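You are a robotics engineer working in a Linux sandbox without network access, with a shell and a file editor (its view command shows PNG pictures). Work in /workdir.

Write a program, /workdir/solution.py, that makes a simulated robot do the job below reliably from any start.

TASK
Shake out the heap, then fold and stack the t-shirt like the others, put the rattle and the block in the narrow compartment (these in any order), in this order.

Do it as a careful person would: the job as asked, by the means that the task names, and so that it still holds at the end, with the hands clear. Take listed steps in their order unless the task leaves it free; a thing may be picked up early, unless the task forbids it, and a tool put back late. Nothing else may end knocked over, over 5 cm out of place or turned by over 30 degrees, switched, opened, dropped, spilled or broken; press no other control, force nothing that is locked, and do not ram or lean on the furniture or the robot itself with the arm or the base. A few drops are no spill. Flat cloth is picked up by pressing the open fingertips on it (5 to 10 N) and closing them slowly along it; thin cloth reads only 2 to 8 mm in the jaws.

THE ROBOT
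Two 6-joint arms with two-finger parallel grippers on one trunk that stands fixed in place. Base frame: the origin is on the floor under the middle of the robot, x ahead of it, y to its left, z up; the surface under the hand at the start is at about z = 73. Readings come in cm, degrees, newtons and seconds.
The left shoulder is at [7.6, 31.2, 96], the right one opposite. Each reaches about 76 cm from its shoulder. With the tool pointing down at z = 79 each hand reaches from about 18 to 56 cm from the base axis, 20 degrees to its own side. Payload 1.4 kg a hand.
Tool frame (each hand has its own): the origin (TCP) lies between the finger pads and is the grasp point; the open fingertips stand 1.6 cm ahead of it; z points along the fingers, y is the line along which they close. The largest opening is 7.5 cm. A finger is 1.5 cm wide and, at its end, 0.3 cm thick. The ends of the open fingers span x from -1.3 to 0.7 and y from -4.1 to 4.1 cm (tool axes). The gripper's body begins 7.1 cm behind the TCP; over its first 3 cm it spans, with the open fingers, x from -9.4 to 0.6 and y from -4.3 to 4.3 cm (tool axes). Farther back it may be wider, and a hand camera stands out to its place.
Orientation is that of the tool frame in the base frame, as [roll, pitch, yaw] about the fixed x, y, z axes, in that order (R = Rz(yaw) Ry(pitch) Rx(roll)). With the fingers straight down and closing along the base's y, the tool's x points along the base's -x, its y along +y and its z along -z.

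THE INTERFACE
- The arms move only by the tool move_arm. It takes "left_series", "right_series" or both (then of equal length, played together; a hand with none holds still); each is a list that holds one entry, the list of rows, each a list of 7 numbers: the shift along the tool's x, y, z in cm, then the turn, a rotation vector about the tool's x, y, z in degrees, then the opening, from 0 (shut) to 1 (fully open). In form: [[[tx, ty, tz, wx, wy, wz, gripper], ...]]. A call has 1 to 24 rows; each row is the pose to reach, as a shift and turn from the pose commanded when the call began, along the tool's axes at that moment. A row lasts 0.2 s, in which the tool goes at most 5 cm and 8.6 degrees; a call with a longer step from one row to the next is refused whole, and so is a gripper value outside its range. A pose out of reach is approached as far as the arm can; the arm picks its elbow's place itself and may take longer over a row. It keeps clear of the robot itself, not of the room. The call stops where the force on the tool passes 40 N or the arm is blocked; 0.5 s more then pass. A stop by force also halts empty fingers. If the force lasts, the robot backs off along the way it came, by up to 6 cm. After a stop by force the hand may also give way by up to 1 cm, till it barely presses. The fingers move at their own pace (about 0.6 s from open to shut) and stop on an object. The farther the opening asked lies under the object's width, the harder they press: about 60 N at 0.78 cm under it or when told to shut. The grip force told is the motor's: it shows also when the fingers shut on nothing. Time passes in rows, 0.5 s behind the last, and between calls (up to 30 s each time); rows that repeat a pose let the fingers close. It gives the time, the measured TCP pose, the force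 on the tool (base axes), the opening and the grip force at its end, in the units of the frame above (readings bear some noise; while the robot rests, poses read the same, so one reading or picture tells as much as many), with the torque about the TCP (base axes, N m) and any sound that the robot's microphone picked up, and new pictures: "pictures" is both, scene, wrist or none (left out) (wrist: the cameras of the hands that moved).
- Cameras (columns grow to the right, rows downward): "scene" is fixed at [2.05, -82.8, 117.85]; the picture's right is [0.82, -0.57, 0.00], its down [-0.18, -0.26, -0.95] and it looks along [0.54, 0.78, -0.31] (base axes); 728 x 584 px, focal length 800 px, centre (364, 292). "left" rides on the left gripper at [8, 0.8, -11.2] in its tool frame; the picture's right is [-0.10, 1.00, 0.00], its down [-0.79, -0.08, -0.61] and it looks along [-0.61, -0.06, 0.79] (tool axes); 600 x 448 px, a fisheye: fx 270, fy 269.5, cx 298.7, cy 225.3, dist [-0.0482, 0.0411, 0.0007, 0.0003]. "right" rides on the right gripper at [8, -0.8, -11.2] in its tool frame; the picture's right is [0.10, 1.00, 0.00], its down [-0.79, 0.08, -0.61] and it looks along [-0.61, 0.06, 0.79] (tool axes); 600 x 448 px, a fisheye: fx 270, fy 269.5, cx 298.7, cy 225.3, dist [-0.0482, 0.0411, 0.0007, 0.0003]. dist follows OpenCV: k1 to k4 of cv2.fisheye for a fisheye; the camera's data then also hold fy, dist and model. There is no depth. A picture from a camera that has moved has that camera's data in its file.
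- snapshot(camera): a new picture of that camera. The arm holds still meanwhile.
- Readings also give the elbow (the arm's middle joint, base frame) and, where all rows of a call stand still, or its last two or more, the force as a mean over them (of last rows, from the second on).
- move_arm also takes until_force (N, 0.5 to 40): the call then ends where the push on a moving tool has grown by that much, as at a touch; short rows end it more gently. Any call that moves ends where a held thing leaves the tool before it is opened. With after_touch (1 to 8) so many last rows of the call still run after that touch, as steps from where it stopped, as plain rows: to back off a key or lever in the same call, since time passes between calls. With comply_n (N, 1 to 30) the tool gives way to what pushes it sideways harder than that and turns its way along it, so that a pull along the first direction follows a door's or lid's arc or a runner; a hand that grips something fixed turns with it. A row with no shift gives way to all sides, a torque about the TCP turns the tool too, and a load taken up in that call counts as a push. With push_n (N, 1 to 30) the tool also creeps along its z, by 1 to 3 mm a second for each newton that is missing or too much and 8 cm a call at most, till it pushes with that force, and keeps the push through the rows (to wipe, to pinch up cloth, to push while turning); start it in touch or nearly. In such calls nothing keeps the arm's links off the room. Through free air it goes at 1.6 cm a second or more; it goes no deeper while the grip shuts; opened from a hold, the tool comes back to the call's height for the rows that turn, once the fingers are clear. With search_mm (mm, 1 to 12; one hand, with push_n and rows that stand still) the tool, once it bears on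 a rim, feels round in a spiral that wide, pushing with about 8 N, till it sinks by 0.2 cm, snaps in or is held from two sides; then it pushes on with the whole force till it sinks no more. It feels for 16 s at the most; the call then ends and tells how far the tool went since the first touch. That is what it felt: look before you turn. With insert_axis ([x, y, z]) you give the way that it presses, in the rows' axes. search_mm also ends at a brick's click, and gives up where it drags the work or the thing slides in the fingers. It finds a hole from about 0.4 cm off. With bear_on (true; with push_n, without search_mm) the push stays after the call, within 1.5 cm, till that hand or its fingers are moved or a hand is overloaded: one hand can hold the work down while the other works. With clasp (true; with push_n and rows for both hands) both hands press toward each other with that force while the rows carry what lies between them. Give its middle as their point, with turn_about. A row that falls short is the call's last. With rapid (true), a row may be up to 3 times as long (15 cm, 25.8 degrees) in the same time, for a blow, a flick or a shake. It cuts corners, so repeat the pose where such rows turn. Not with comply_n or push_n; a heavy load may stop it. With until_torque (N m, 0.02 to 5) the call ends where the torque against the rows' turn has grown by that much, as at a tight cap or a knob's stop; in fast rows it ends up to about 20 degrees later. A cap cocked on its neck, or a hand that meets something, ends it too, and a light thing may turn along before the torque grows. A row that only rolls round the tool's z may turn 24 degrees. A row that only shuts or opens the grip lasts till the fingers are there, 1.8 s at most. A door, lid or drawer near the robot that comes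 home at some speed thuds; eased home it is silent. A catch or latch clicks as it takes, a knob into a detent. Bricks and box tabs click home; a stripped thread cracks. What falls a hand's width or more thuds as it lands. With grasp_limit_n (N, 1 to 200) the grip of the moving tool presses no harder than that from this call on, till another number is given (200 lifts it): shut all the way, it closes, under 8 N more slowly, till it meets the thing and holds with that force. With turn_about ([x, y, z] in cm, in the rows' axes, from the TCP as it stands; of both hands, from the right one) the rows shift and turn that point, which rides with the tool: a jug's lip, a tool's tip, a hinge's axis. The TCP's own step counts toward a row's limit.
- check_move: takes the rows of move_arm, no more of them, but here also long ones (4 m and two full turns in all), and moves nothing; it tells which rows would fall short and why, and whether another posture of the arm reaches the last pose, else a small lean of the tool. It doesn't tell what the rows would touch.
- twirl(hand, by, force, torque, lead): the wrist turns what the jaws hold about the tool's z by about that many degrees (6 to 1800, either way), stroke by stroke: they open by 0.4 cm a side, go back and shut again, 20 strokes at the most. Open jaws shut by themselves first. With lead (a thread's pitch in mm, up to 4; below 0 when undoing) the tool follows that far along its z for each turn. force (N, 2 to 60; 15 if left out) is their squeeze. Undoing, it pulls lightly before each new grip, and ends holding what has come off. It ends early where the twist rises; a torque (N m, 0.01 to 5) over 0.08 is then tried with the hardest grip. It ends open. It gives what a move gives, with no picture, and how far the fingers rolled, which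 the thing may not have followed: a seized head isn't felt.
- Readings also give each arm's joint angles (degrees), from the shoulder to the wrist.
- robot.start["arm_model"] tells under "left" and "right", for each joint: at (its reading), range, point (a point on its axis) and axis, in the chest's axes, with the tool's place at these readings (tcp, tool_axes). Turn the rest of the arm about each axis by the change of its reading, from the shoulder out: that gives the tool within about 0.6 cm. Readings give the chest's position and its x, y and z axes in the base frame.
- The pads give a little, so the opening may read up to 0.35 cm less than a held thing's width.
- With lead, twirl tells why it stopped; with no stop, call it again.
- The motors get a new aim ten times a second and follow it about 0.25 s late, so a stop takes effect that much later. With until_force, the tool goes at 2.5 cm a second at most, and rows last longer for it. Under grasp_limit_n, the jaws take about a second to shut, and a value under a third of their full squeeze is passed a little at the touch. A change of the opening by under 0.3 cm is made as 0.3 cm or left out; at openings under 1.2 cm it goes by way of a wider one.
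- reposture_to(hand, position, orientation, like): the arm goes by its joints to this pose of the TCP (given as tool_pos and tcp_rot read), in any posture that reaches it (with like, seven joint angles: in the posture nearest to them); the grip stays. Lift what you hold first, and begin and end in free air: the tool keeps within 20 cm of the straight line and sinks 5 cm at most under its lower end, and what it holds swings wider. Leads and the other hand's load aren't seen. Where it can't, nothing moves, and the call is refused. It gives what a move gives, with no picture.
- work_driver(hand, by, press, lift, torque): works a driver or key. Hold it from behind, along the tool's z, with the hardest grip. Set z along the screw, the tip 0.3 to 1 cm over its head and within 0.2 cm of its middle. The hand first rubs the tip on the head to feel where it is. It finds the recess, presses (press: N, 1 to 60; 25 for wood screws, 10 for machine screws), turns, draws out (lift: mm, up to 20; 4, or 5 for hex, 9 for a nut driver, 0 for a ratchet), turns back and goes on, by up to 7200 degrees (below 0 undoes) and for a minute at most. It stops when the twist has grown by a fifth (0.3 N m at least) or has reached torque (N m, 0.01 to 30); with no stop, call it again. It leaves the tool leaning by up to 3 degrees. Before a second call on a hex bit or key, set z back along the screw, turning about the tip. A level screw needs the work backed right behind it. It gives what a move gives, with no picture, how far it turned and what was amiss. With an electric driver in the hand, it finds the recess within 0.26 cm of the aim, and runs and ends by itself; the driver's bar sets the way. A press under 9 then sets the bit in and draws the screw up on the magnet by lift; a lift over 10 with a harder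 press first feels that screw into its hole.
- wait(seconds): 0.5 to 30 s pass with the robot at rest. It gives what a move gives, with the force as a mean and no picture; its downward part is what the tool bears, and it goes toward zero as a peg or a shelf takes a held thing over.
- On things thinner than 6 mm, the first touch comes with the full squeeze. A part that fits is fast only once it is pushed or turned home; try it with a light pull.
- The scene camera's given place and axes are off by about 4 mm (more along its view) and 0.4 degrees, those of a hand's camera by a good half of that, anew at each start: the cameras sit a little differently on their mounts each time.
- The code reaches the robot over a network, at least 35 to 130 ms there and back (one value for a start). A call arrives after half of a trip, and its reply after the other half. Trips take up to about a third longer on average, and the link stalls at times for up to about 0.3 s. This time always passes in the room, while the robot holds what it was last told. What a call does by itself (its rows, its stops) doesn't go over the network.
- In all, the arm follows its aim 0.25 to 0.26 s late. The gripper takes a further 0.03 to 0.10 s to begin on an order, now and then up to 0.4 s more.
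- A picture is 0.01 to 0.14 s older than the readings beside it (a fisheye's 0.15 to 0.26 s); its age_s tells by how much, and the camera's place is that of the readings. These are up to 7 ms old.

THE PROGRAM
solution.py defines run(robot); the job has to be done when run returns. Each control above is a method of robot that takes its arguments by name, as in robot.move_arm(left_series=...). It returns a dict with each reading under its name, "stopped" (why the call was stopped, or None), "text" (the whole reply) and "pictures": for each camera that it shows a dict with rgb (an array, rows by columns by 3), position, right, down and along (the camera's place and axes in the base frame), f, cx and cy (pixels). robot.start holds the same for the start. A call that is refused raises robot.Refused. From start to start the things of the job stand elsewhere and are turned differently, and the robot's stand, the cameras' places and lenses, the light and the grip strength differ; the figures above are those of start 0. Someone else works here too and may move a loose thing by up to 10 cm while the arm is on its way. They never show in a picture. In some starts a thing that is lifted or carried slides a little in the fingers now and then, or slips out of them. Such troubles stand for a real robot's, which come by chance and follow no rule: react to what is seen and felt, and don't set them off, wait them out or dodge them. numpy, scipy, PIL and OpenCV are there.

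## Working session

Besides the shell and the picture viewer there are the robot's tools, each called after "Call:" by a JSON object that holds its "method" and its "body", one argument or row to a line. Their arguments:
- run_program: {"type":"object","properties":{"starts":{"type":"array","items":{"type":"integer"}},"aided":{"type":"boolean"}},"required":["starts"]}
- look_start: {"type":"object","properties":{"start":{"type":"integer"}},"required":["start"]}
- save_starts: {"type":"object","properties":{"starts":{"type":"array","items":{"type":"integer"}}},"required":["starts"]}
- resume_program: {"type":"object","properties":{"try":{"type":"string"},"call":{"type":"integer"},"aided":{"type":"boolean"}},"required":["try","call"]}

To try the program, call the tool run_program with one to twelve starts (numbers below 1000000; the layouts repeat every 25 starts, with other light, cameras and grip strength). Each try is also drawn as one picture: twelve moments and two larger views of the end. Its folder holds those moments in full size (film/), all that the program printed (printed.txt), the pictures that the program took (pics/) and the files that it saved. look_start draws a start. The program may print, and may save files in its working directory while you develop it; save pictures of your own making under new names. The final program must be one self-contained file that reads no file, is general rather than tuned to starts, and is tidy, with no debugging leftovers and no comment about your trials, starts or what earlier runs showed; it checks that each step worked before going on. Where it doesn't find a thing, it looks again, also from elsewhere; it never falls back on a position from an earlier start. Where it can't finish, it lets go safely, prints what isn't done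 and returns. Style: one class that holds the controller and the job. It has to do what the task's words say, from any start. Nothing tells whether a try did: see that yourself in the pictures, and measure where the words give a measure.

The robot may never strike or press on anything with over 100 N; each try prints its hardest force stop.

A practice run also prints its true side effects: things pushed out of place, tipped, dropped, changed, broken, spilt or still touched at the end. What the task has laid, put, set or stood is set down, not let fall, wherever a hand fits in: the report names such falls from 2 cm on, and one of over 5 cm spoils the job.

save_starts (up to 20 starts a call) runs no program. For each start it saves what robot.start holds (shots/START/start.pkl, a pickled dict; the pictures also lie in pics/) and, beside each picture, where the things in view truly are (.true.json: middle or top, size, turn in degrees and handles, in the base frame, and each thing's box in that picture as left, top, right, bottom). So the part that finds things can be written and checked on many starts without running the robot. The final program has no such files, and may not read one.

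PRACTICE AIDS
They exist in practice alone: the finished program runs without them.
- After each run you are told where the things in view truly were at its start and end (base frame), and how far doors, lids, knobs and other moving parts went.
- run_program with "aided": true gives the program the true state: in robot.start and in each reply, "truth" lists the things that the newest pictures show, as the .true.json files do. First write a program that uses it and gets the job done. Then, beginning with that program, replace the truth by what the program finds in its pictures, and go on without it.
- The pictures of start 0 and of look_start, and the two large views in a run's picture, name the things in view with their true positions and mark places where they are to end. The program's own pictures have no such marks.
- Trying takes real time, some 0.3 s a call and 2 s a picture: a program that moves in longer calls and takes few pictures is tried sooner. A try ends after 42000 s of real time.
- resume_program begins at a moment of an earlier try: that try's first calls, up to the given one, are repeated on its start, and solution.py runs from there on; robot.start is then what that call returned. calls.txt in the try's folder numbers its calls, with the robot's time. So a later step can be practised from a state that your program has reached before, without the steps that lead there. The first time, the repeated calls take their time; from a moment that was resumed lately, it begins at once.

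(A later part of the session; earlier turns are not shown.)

Call:
{"method": "run_program", "body": {
  "starts": [22,47,72,97,122,147,172,197,222,247,272,297],
  "aided": true
}}

```text
start 22: the program ran to its end; ended at 184 s after 74 calls; force stops 0; side effects: gift tray was pushed out of place; picture: runs/018_start22/film.png
truly, at the start (base frame, cm): green baby t-shirt middle [47.1, -4.9, 75.3], its own corners (two of the hem, then the upper outer ends) [[38.0, -4.9, 73.2], [43.6, -12.1, 74.5], [50.6, -14.7, 74.1], [45.9, 5.8, 73.1]], the middle of its top edge [56.8, -10.5, 74.5], 24% lying open; rattle middle [40.8, 39.3, 74.6], turned -101.0 degrees; narrow compartment top [65.1, -43.4, 73.6], turned -87.0 degrees; block middle [38.9, 22.0, 74.9], turned -47.0 degrees; folded baby t-shirt middle [47.4, -44.8, 76.6], turned -86.0 degrees; folded baby t-shirt middle [48.0, -44.1, 74.6], turned -88.0 degrees
truly, at the end (base frame, cm): green baby t-shirt middle [41.6, -34.8, 79.1], its own corners (two of the hem, then the upper outer ends) [[46.8, -35.7, 78.6], [48.7, -41.9, 78.4], [42.8, -32.5, 80.3], [45.6, -31.4, 78.5]], the middle of its top edge [51.2, -36.9, 77.8], 30% lying open; rattle middle [40.8, 39.3, 74.6], turned -101.0 degrees; narrow compartment top [60.2, -38.2, 73.6], turned -97.0 degrees; block middle [38.9, 22.1, 74.9], turned -46.0 degrees; folded baby t-shirt middle [42.5, -36.5, 76.6], turned -95.0 degrees; folded baby t-shirt middle [43.1, -36.1, 74.6], turned -98.0 degrees; wooden gift tray middle [47.4, -36.7, 74.3], turned -97.0 degrees
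truly, parts that move: light switch rocker turns from -7 (shut) to 7 (open) degrees: -7 at the start, -7 to -7 on the way, -7 at the end

start 47: the program ran to its end; ended at 183 s after 68 calls; force stops 0; side effects: none; picture: runs/018_start47/film.png
truly, at the start (base frame, cm): green baby t-shirt middle [47.1, -4.9, 75.3], its own corners (two of the hem, then the upper outer ends) [[38.0, -4.8, 73.2], [43.6, -12.1, 74.5], [50.6, -14.7, 74.1], [45.9, 5.8, 73.1]], the middle of its top edge [56.9, -10.5, 74.5], 24% lying open; rattle middle [40.7, 39.3, 74.6], turned -101.0 degrees; narrow compartment top [65.1, -43.3, 73.6], turned -87.0 degrees; block middle [38.9, 22.0, 74.9], turned -47.0 degrees
truly, at the end (base frame, cm): green baby t-shirt middle [40.6, -39.1, 78.3], its own corners (two of the hem, then the upper outer ends) [[39.5, -22.3, 73.8], [40.8, -44.4, 78.6], [42.5, -48.7, 77.8], [47.3, -41.4, 77.8]], the middle of its top edge [46.0, -40.7, 79.2], 36% lying open; rattle middle [40.7, 39.3, 74.6], turned -101.0 degrees; narrow compartment top [60.7, -46.7, 73.6], turned -109.0 degrees; block middle [38.9, 22.0, 74.9], turned -47.0 degrees; folded baby t-shirt middle [43.9, -41.2, 76.6], turned -108.0 degrees; folded baby t-shirt middle [44.2, -40.9, 74.6], turned -111.0 degrees; wooden gift tray middle [48.6, -42.5, 74.3], turned -109.0 degrees
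truly, parts that move: light switch rocker turns from -7 (shut) to 7 (open) degrees: -7 at the start, -7 to -7 on the way, -7 at the end

start 72: the program ran to its end; ended at 97 s after 35 calls; force stops 0; side effects: baby tee is still touched; picture: runs/018_start72/film.png
truly, at the start (base frame, cm): green baby t-shirt middle [47.1, -4.9, 75.3], its own corners (two of the hem, then the upper outer ends) [[38.0, -4.8, 73.2], [43.6, -12.1, 74.5], [50.6, -14.7, 74.1], [45.9, 5.8, 73.1]], the middle of its top edge [56.9, -10.5, 74.5], 24% lying open; rattle middle [40.7, 39.3, 74.6], turned -101.0 degrees; narrow compartment top [65.1, -43.3, 73.6], turned -87.0 degrees; block middle [38.9, 22.0, 74.9], turned -47.0 degrees
truly, at the end (base frame, cm): green baby t-shirt middle [46.8, -1.3, 73.8], its own corners (two of the hem, then the upper outer ends) [[67.7, 4.9, 75.0], [64.7, -13.0, 74.8], [37.5, 2.3, 74.9], [38.6, -0.4, 76.7]], the middle of its top edge [29.3, -0.7, 73.2], 56% lying open; rattle middle [40.7, 39.3, 74.6], turned -101.0 degrees; narrow compartment top [65.1, -43.3, 73.6], turned -87.0 degrees; block middle [38.9, 22.0, 74.9], turned -47.0 degrees; vinyl rack leaflet middle [61.7, 16.5, 47.9], turned -90.0 degrees; folded baby t-shirt middle [47.4, -44.7, 76.6], turned -85.0 degrees; folded baby t-shirt middle [48.0, -44.1, 74.6], turned -88.0 degrees; wooden gift tray middle [52.3, -44.1, 74.3], turned -87.0 degrees
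truly, parts that move: light switch rocker turns from -7 (shut) to 7 (open) degrees: -7 at the start, -7 to -7 on the way, -7 at the end
EXC  line 334, in pinch
    if min(b.now[h + "_grip_width"] for h in P) < .08: raise Exception("missed")
                                                       ^^^^^^^^^^^^^^^^^^^^^^^^^
Exception: missed

start 97: the program ran to its end; ended at 181 s after 68 calls; force stops 0; side effects: none; picture: runs/018_start97/film.png
truly, at the start (base frame, cm): green baby t-shirt middle [47.1, -4.9, 75.3], its own corners (two of the hem, then the upper outer ends) [[38.0, -4.9, 73.2], [43.6, -12.1, 74.5], [50.6, -14.7, 74.1], [45.9, 5.8, 73.1]], the middle of its top edge [56.8, -10.5, 74.5], 24% lying open; rattle middle [40.8, 39.3, 74.6], turned -101.0 degrees; narrow compartment top [65.1, -43.4, 73.6], turned -87.0 degrees; block middle [38.9, 22.0, 74.9], turned -47.0 degrees; folded baby t-shirt middle [47.4, -44.8, 76.6], turned -86.0 degrees; folded baby t-shirt middle [48.0, -44.1, 74.6], turned -88.0 degrees
truly, at the end (base frame, cm): green baby t-shirt middle [41.0, -41.7, 77.9], its own corners (two of the hem, then the upper outer ends) [[33.1, -25.1, 73.2], [47.1, -46.7, 77.8], [41.1, -48.5, 78.1], [39.5, -35.7, 78.4]], the middle of its top edge [52.5, -44.3, 77.8], 39% lying open; rattle middle [40.8, 39.3, 74.6], turned -101.0 degrees; narrow compartment top [64.5, -43.5, 73.6], turned -92.0 degrees; block middle [38.8, 22.1, 74.9], turned -47.0 degrees; folded baby t-shirt middle [46.7, -43.4, 76.6], turned -90.0 degrees; folded baby t-shirt middle [47.3, -42.9, 74.6], turned -93.0 degrees; wooden gift tray middle [51.6, -43.1, 74.3], turned -92.0 degrees
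truly, parts that move: light switch rocker turns from -7 (shut) to 7 (open) degrees: -7 at the start, -7 to -7 on the way, -7 at the end

start 122: the program ran to its end; ended at 176 s after 68 calls; force stops 0; side effects: gift tray was pushed out of place; picture: runs/018_start122/film.png
truly, at the start (base frame, cm): green baby t-shirt middle [47.1, -4.9, 75.3], its own corners (two of the hem, then the upper outer ends) [[38.0, -4.8, 73.2], [43.6, -12.1, 74.5], [50.6, -14.7, 74.1], [45.9, 5.8, 73.1]], the middle of its top edge [56.9, -10.5, 74.5], 24% lying open; rattle middle [40.7, 39.3, 74.6], turned -101.0 degrees; narrow compartment top [65.1, -43.3, 73.6], turned -87.0 degrees; block middle [38.9, 22.0, 74.9], turned -47.0 degrees; folded baby t-shirt middle [47.4, -44.7, 76.6], turned -85.0 degrees; folded baby t-shirt middle [48.0, -44.1, 74.6], turned -88.0 degrees
truly, at the end (base frame, cm): green baby t-shirt middle [40.7, -34.9, 79.1], its own corners (two of the hem, then the upper outer ends) [[46.1, -33.5, 79.5], [46.7, -45.3, 78.1], [47.5, -39.6, 78.2], [40.0, -30.3, 78.9]], the middle of its top edge [50.8, -33.7, 77.8], 32% lying open; rattle middle [40.7, 39.3, 74.6], turned -101.0 degrees; narrow compartment top [60.4, -38.5, 73.6], turned -97.0 degrees; block middle [38.9, 22.1, 74.9], turned -47.0 degrees; folded baby t-shirt middle [42.8, -36.7, 76.6], turned -96.0 degrees; folded baby t-shirt middle [43.3, -36.3, 74.6], turned -98.0 degrees; wooden gift tray middle [47.6, -36.9, 74.3], turned -97.0 degrees
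truly, parts that move: light switch rocker turns from -7 (shut) to 7 (open) degrees: -7 at the start, -7 to -7 on the way, -7 at the end

start 147: the program ran to its end; ended at 168 s after 68 calls; force stops 0; side effects: gift tray was pushed out of place; picture: runs/018_start147/film.png
truly, at the start (base frame, cm): green baby t-shirt middle [47.1, -4.9, 75.3], its own corners (two of the hem, then the upper outer ends) [[38.0, -4.8, 73.2], [43.6, -12.1, 74.5], [50.6, -14.7, 74.1], [45.9, 5.8, 73.1]], the middle of its top edge [56.9, -10.5, 74.5], 24% lying open; rattle middle [40.7, 39.3, 74.6], turned -101.0 degrees; narrow compartment top [65.1, -43.3, 73.6], turned -87.0 degrees; block middle [38.9, 22.0, 74.9], turned -47.0 degrees; folded baby t-shirt middle [47.4, -44.7, 76.6], turned -85.0 degrees; folded baby t-shirt middle [48.0, -44.1, 74.6], turned -88.0 degrees; wooden gift tray middle [52.3, -44.1, 74.3], turned -87.0 degrees
truly, at the end (base frame, cm): green baby t-shirt middle [38.4, -35.9, 79.3], its own corners (two of the hem, then the upper outer ends) [[41.2, -35.2, 77.8], [47.5, -42.9, 78.6], [34.7, -35.0, 79.6], [39.8, -25.2, 74.4]], the middle of its top edge [47.2, -34.5, 77.8], 30% lying open; rattle middle [40.7, 39.3, 74.6], turned -101.0 degrees; narrow compartment top [60.3, -38.8, 73.6], turned -98.0 degrees; block middle [38.9, 22.0, 74.9], turned -47.0 degrees; folded baby t-shirt middle [42.6, -36.7, 76.6], turned -97.0 degrees; folded baby t-shirt middle [43.1, -36.3, 74.6], turned -99.0 degrees; wooden gift tray middle [47.5, -37.0, 74.3], turned -98.0 degrees
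truly, parts that move: light switch rocker turns from -7 (shut) to 7 (open) degrees: -7 at the start, -7 to -7 on the way, -7 at the end

start 172: the program ran to its end; ended at 164 s after 68 calls; force stops 0; side effects: gift tray was pushed out of place; picture: runs/018_start172/film.png
truly, at the start (base frame, cm): green baby t-shirt middle [47.1, -4.9, 75.3], its own corners (two of the hem, then the upper outer ends) [[38.0, -4.8, 73.2], [43.6, -12.1, 74.5], [50.6, -14.7, 74.1], [45.9, 5.8, 73.1]], the middle of its top edge [56.9, -10.5, 74.5], 24% lying open; rattle middle [40.7, 39.3, 74.6], turned -101.0 degrees; narrow compartment top [65.1, -43.3, 73.6], turned -87.0 degrees; block middle [38.9, 22.0, 74.9], turned -47.0 degrees
truly, at the end (base frame, cm): green baby t-shirt middle [38.7, -34.1, 79.3], its own corners (two of the hem, then the upper outer ends) [[40.4, -35.0, 78.5], [39.0, -46.1, 75.8], [42.9, -29.6, 79.5], [36.8, -33.8, 78.2]], the middle of its top edge [50.0, -33.6, 78.5], 30% lying open; rattle middle [40.7, 39.3, 74.6], turned -101.0 degrees; narrow compartment top [60.2, -38.3, 73.6], turned -97.0 degrees; block middle [39.0, 22.6, 74.9], turned -45.0 degrees; folded baby t-shirt middle [42.6, -36.4, 76.6], turned -96.0 degrees; folded baby t-shirt middle [43.1, -36.0, 74.6], turned -98.0 degrees; wooden gift tray middle [47.4, -36.7, 74.3], turned -97.0 degrees
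truly, parts that move: light switch rocker turns from -7 (shut) to 7 (open) degrees: -7 at the start, -7 to -7 on the way, -7 at the end

start 197: the program ran to its end; ended at 128 s after 49 calls; force stops 0; side effects: baby tee is still touched; picture: runs/018_start197/film.png
truly, at the start (base frame, cm): green baby t-shirt middle [47.1, -4.9, 75.3], its own corners (two of the hem, then the upper outer ends) [[38.0, -4.9, 73.2], [43.6, -12.1, 74.5], [50.6, -14.7, 74.1], [45.9, 5.8, 73.1]], the middle of its top edge [56.8, -10.5, 74.5], 24% lying open; rattle middle [40.8, 39.3, 74.6], turned -101.0 degrees; narrow compartment top [65.1, -43.4, 73.6], turned -87.0 degrees; block middle [38.9, 22.0, 74.9], turned -47.0 degrees; folded baby t-shirt middle [47.4, -44.8, 76.6], turned -86.0 degrees; folded baby t-shirt middle [48.0, -44.1, 74.6], turned -88.0 degrees
truly, at the end (base frame, cm): green baby t-shirt middle [46.3, -3.6, 73.9], its own corners (two of the hem, then the upper outer ends) [[62.8, -6.2, 75.0], [63.2, -11.8, 75.9], [39.2, 2.3, 74.7], [38.9, -6.7, 74.6]], the middle of its top edge [29.3, -4.5, 73.2], 48% lying open; rattle middle [40.8, 39.3, 74.6], turned -101.0 degrees; narrow compartment top [65.1, -43.4, 73.6], turned -87.0 degrees; block middle [38.8, 22.1, 74.9], turned -47.0 degrees; folded baby t-shirt middle [48.0, -44.1, 74.6], turned -88.0 degrees; folded baby t-shirt middle [47.4, -44.8, 76.6], turned -86.0 degrees; wooden gift tray middle [52.3, -44.1, 74.3], turned -87.0 degrees
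truly, parts that move: light switch rocker turns from -7 (shut) to 7 (open) degrees: -7 at the start, -7 to -7 on the way, -7 at the end
EXC  line 334, in pinch
    if min(b.now[h + "_grip_width"] for h in P) < .08: raise Exception("missed")
                                                       ^^^^^^^^^^^^^^^^^^^^^^^^^
Exception: missed

start 222: the program ran to its end; ended at 161 s after 68 calls; force stops 0; side effects: none; picture: runs/018_start222/film.png
truly, at the start (base frame, cm): green baby t-shirt middle [47.1, -4.9, 75.3], its own corners (two of the hem, then the upper outer ends) [[38.0, -4.9, 73.2], [43.6, -12.1, 74.5], [50.6, -14.7, 74.1], [45.9, 5.8, 73.1]], the middle of its top edge [56.8, -10.5, 74.5], 24% lying open; rattle middle [40.8, 39.3, 74.6], turned -101.0 degrees; narrow compartment top [65.1, -43.4, 73.6], turned -87.0 degrees; block middle [38.9, 22.0, 74.9], turned -47.0 degrees; folded baby t-shirt middle [47.4, -44.8, 76.6], turned -86.0 degrees; folded baby t-shirt middle [48.0, -44.1, 74.6], turned -88.0 degrees
truly, at the end (base frame, cm): green baby t-shirt middle [45.8, -41.4, 79.1], its own corners (two of the hem, then the upper outer ends) [[49.3, -41.4, 78.9], [51.8, -49.6, 78.6], [49.5, -40.6, 79.8], [48.8, -38.5, 78.5]], the middle of its top edge [56.4, -39.5, 77.8], 31% lying open; rattle middle [40.8, 39.3, 74.6], turned -101.0 degrees; narrow compartment top [64.5, -43.2, 73.6], turned -91.0 degrees; block middle [38.8, 22.1, 74.9], turned -47.0 degrees; folded baby t-shirt middle [46.8, -43.2, 76.6], turned -90.0 degrees; folded baby t-shirt middle [47.4, -42.7, 74.6], turned -93.0 degrees; wooden gift tray middle [51.7, -43.0, 74.3], turned -91.0 degrees
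truly, parts that move: light switch rocker turns from -7 (shut) to 7 (open) degrees: -7 at the start, -7 to -7 on the way, -7 at the end

start 247: the program ran to its end; ended at 51 s after 22 calls; force stops 0; side effects: baby tee is still touched; picture: runs/018_start247/film.png
truly, at the start (base frame, cm): green baby t-shirt middle [47.1, -4.9, 75.3], its own corners (two of the hem, then the upper outer ends) [[38.0, -4.9, 73.2], [43.6, -12.1, 74.5], [50.6, -14.7, 74.1], [45.9, 5.8, 73.1]], the middle of its top edge [56.8, -10.5, 74.5], 24% lying open; rattle middle [40.8, 39.3, 74.6], turned -101.0 degrees; narrow compartment top [65.1, -43.4, 73.6], turned -87.0 degrees; block middle [38.9, 22.0, 74.9], turned -47.0 degrees; folded baby t-shirt middle [47.4, -44.8, 76.6], turned -86.0 degrees; folded baby t-shirt middle [48.0, -44.1, 74.6], turned -88.0 degrees
truly, at the end (base frame, cm): green baby t-shirt middle [45.6, -3.9, 73.3], its own corners (two of the hem, then the upper outer ends) [[65.1, 11.2, 73.2], [64.0, -17.6, 73.1], [35.9, -26.3, 73.1], [37.9, 16.9, 74.3]], the middle of its top edge [29.0, -4.8, 73.2], 97% lying open; rattle middle [40.8, 39.3, 74.6], turned -101.0 degrees; block middle [38.9, 22.1, 74.9], turned -47.0 degrees; folded baby t-shirt middle [48.0, -44.1, 74.6], turned -88.0 degrees; folded baby t-shirt middle [47.4, -44.8, 76.6], turned -86.0 degrees; wooden gift tray middle [52.3, -44.1, 74.3], turned -87.0 degrees; shadow box leaflet middle [61.7, -28.5, 47.9], turned -90.0 degrees
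truly, parts that move: light switch rocker turns from -7 (shut) to 7 (open) degrees: -7 at the start, -7 to -7 on the way, -7 at the end
EXC  line 334, in pinch
    if min(b.now[h + "_grip_width"] for h in P) < .08: raise Exception("missed")
                                                       ^^^^^^^^^^^^^^^^^^^^^^^^^
Exception: missed

start 272: the program ran to its end; ended at 173 s after 67 calls; force stops 0; side effects: gift tray was pushed out of place; picture: runs/018_start272/film.png
truly, at the start (base frame, cm): green baby t-shirt middle [47.1, -4.9, 75.3], its own corners (two of the hem, then the upper outer ends) [[38.0, -4.9, 73.2], [43.6, -12.1, 74.5], [50.6, -14.7, 74.1], [45.9, 5.8, 73.1]], the middle of its top edge [56.8, -10.5, 74.5], 24% lying open; rattle middle [40.8, 39.3, 74.6], turned -101.0 degrees; narrow compartment top [65.1, -43.4, 73.6], turned -87.0 degrees; block middle [38.9, 22.0, 74.9], turned -47.0 degrees; folded baby t-shirt middle [47.4, -44.8, 76.6], turned -86.0 degrees; folded baby t-shirt middle [48.0, -44.1, 74.6], turned -88.0 degrees
truly, at the end (base frame, cm): green baby t-shirt middle [43.9, -36.7, 78.6], its own corners (two of the hem, then the upper outer ends) [[56.0, -36.9, 75.9], [53.6, -44.5, 73.7], [39.2, -36.1, 78.3], [41.8, -24.7, 77.6]], the middle of its top edge [47.8, -36.3, 81.5], 33% lying open; rattle middle [40.8, 39.3, 74.6], turned -101.0 degrees; narrow compartment top [60.4, -38.8, 73.6], turned -98.0 degrees; block middle [38.9, 22.1, 74.9], turned -46.0 degrees; folded baby t-shirt middle [42.7, -36.8, 76.6], turned -96.0 degrees; folded baby t-shirt middle [43.2, -36.4, 74.6], turned -99.0 degrees; wooden gift tray middle [47.6, -37.1, 74.3], turned -98.0 degrees
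truly, parts that move: light switch rocker turns from -7 (shut) to 7 (open) degrees: -7 at the start, -7 to -7 on the way, -7 at the end

start 297: the program ran to its end; ended at 173 s after 69 calls; force stops 0; side effects: gift tray was pushed out of place; baby tee is still touched; picture: runs/018_start297/film.png
truly, at the start (base frame, cm): green baby t-shirt middle [47.1, -4.9, 75.3], its own corners (two of the hem, then the upper outer ends) [[38.0, -4.9, 73.2], [43.6, -12.1, 74.5], [50.6, -14.7, 74.1], [45.9, 5.8, 73.1]], the middle of its top edge [56.8, -10.5, 74.5], 24% lying open; rattle middle [40.8, 39.3, 74.6], turned -101.0 degrees; narrow compartment top [65.1, -43.4, 73.6], turned -87.0 degrees; block middle [38.9, 22.0, 74.9], turned -47.0 degrees
truly, at the end (base frame, cm): green baby t-shirt middle [49.1, -2.7, 73.9], its own corners (two of the hem, then the upper outer ends) [[68.6, 4.4, 75.4], [64.3, -7.9, 76.9], [42.1, 0.4, 74.9], [41.1, -6.3, 75.7]], the middle of its top edge [32.0, -4.0, 73.2], 49% lying open; rattle middle [40.8, 39.3, 74.6], turned -101.0 degrees; narrow compartment top [58.3, -33.7, 73.6], turned -89.0 degrees; block middle [38.9, 22.0, 74.9], turned -47.0 degrees; folded baby t-shirt middle [41.2, -33.9, 74.6], turned -90.0 degrees; folded baby t-shirt middle [40.6, -34.5, 76.6], turned -88.0 degrees; wooden gift tray middle [45.5, -34.0, 74.3], turned -89.0 degrees
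truly, parts that move: light switch rocker turns from -7 (shut) to 7 (open) degrees: -7 at the start, -7 to -7 on the way, -7 at the end
EXC  line 334, in pinch
    if min(b.now[h + "_grip_width"] for h in P) < .08: raise Exception("missed")
                                                       ^^^^^^^^^^^^^^^^^^^^^^^^^
Exception: missed
```

```bash
cd /workdir/dev; cat seq.py pick.py data.py; grep -n "view\|jaws\|slip\|hem\|sleeve\|bundle\|spread" ../runs/018_start22/dbg.txt | cut -c1-110 | head -70
```

```text
"""seq.py RUN starts(comma) [first] [count] [half]: one row of rectified views per start"""
import sys,pickle,cv2,numpy as np
from cam import *
first=int(sys.argv[3]) if len(sys.argv)>3 else 0; N=int(sys.argv[4]) if len(sys.argv)>4 else 7; half=float(sys.argv[5]) if len(sys.argv)>5 else 25
S=sys.argv[2].split(','); per=max(1,min(len(S),6//N if N<4 else 8//N)); W=min(400,1920//(N*per)); rows=[]
for s in S:
    col=[]
    for i,e in enumerate(pickle.load(open(f'/workdir/runs/{sys.argv[1]}_start{s}/log.pkl','rb'))):
        Ps=[P for k,P in (e['r'].get('pictures') or {}).items() if k!='scene']
        if e['tag']=='view' and Ps:
            t=[t for t in e['r'].get('truth') or [] if 'green' in t['name']];c=t[0]['centre'] if t else e.get('at',[45,0,73])
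            P=min(Ps,key=lambda P:np.linalg.norm(np.array(P['position'][:2])-c[:2])-P['position'][2])
            im=top(P,z=c[2]+.3,x=(c[0]-half,c[0]+half),y=(c[1]-half,c[1]+half),s=W/2/half)[:W,:W].astype(float);im=np.clip(im*140/max(30,np.median(im)),0,255).astype(np.uint8)
            cv2.putText(im,f'{s}:{i}',(2,14),0,.5,(255,0,0),1);col.append(im)
    col=col[first:][:N]; rows.append(np.hstack(col+[np.zeros((W,W,3),np.uint8)]*(N-len(col))))
while len(rows)%per: rows.append(0*rows[0])
cv2.imwrite('/tmp/v.png',np.vstack([np.hstack(rows[i:i+per]) for i in range(0,len(rows),per)])[...,::-1])
"""pick.py RUN cols start:idx:cam ..."""
import sys,glob,cv2,numpy as np,pickle
cols=int(sys.argv[2]);W=min(728,1920//cols);H=int(W*.77);ims=[];C={}
for a in sys.argv[3:]:
    s,i,c=a.split(':')[:3]
    if s not in C: C={s:pickle.load(open(glob.glob(f'/workdir/runs/{sys.argv[1]}_start{s}')[0]+'/log.pkl','rb'))}
    try: im=C[s][int(i)]['r']['pictures'][dict(l='left',r='right',s='scene')[c]]['rgb']
    except Exception: im=np.zeros((10,10,3),np.uint8)
    if c!='s' and a.count(':')==2: im=im[:310,100:500] if len(im)>10 else im
    im=cv2.resize(im,(W,H),interpolation=cv2.INTER_AREA if im.shape[1]>W else cv2.INTER_CUBIC);cv2.putText(im,a,(4,16),0,.55,(255,0,0),2);ims.append(im)
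while len(ims)%cols: ims.append(0*ims[0])
cv2.imwrite('/tmp/v.png',np.vstack([np.hstack(ims[i:i+cols]) for i in range(0,len(ims),cols)])[...,::-1])
import sys,glob,pickle,json,numpy as np,cv2,os
from cam import *
from lay import truth
def shots(rng=range(28)):
    for s in rng:
        st=pickle.load(open(f'/workdir/shots/{s}/start.pkl','rb'));T=[]
        for c in ('scene','left','right'): T+=json.load(open(f'/workdir/shots/{s}/pics/000_{c}.true.json'))['things']
        yield f's{s}',st,T
def logs(pre,tags=None):
    for run in sorted(glob.glob(f'/workdir/runs/{pre}*')):
        if not os.path.exists(run+'/log.pkl'): continue
        for i,e in enumerate(pickle.load(open(run+'/log.pkl','rb'))):
            if e['r'].get('pictures') and (tags is None or e['tag'] in tags): yield f"{run.split('/')[-1].replace('_start','.')}:{i}",e['r'],e['r'].get('truth') or []
def find(T,n):
    T=[t for t in T if n in t['name']]
    return max(T,key=lambda t:t.get('centre',[0,0,0])[2]) if T else None
8:3 jaws wall 106.0 clock 6.6 stop None
20:7 jaws wall 390.4 clock 16.9 stop None
26:    viewpoint right [  8.  56. -24. 120.] spare 18.0 cost 26.0
27:9 view wall 409.8 clock 21.4 stop None
56:19 view wall 777.3 clock 44.6 stop None
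61:    sleeve 21.066699460642987 27.73313294144012
64:    slip right [-2.   1.4  0. ] 0.6
67:22 jaws wall 840.1 clock 52.3 stop None
71:24 jaws wall 1029.0 clock 61.3 stop None
76:    sleeve 19.21585756621 27.41563857675614
80:    slip left [-1.8  0.6  0. ] 1.5
83:28 jaws wall 1120.2 clock 69.8 stop None
87:30 jaws wall 1209.9 clock 74.2 stop None
92:32 view wall 1240.4 clock 80.8 stop None
96:    hem {'left': 12.925209587947428, 'right': 9.999045825175164}
100:    slip left [-1.   0.6  0. ] 2.4
103:35 jaws wall 1302.7 clock 89.6 stop None
107:37 jaws wall 1368.0 clock 93.1 stop None
112:39 view wall 1397.3 clock 99.7 stop None
116:    hem {'left': 8.060510011423629, 'right': 9.523194803206119}
119:    slip right [-1.6  0.2  0. ] 2.3
122:42 jaws wall 1458.1 clock 107.8 stop None
126:44 jaws wall 1539.3 clock 111.3 stop None
131:46 view wall 1573.5 clock 116.7 stop None
134:    hem {'left': 7.474377006405395, 'right': 8.909923219056727}
138:    slip left [-0.6  3.   0. ] 1.2
139:    slip right [-0.4  0.8  0. ] 1.2
143:49 jaws wall 1678.2 clock 124.6 stop None
149:51 jaws wall 1951.1 clock 130.3 stop None
161:55 jaws wall 2003.9 clock 138.4 stop None
165:57 jaws wall 2016.7 clock 141.5 stop None
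169:59 view wall 2030.2 clock 147.1 stop None
172:    bundle 19.214141300789247 19.100774766512522
176:    slip left [-0.4  1.6  0. ] 1.4
177:    slip right [-0.4 -0.2  0. ] 0.9
181:62 jaws wall 2139.8 clock 155.5 stop None
184:    spread 7.325563811390563 8.280102469222374
195:65 jaws wall 2368.6 clock 165.1 stop None
201:    viewpoint right [  0.  36. -12.  90.] spare 23.0 cost 14.0
202:67 view wall 2399.1 clock 171.2 stop None
211:70 jaws wall 2418.4 clock 176.8 stop None
215:72 jaws wall 2455.4 clock 179.8 stop None
219:    viewpoint right [  0.  36. -12. 105.] spare 26.0 cost 15.0
220:74 view wall 2465.7 clock 183.9 stop None
```

```bash
cd /workdir/dev; python seq.py 018 22,47,97,122,147,172 1 7 22; cp /tmp/v.png /tmp/v1.png; python seq.py 018 72,197,222,247,272,297 1 7 22
```

```text
(no output)
```

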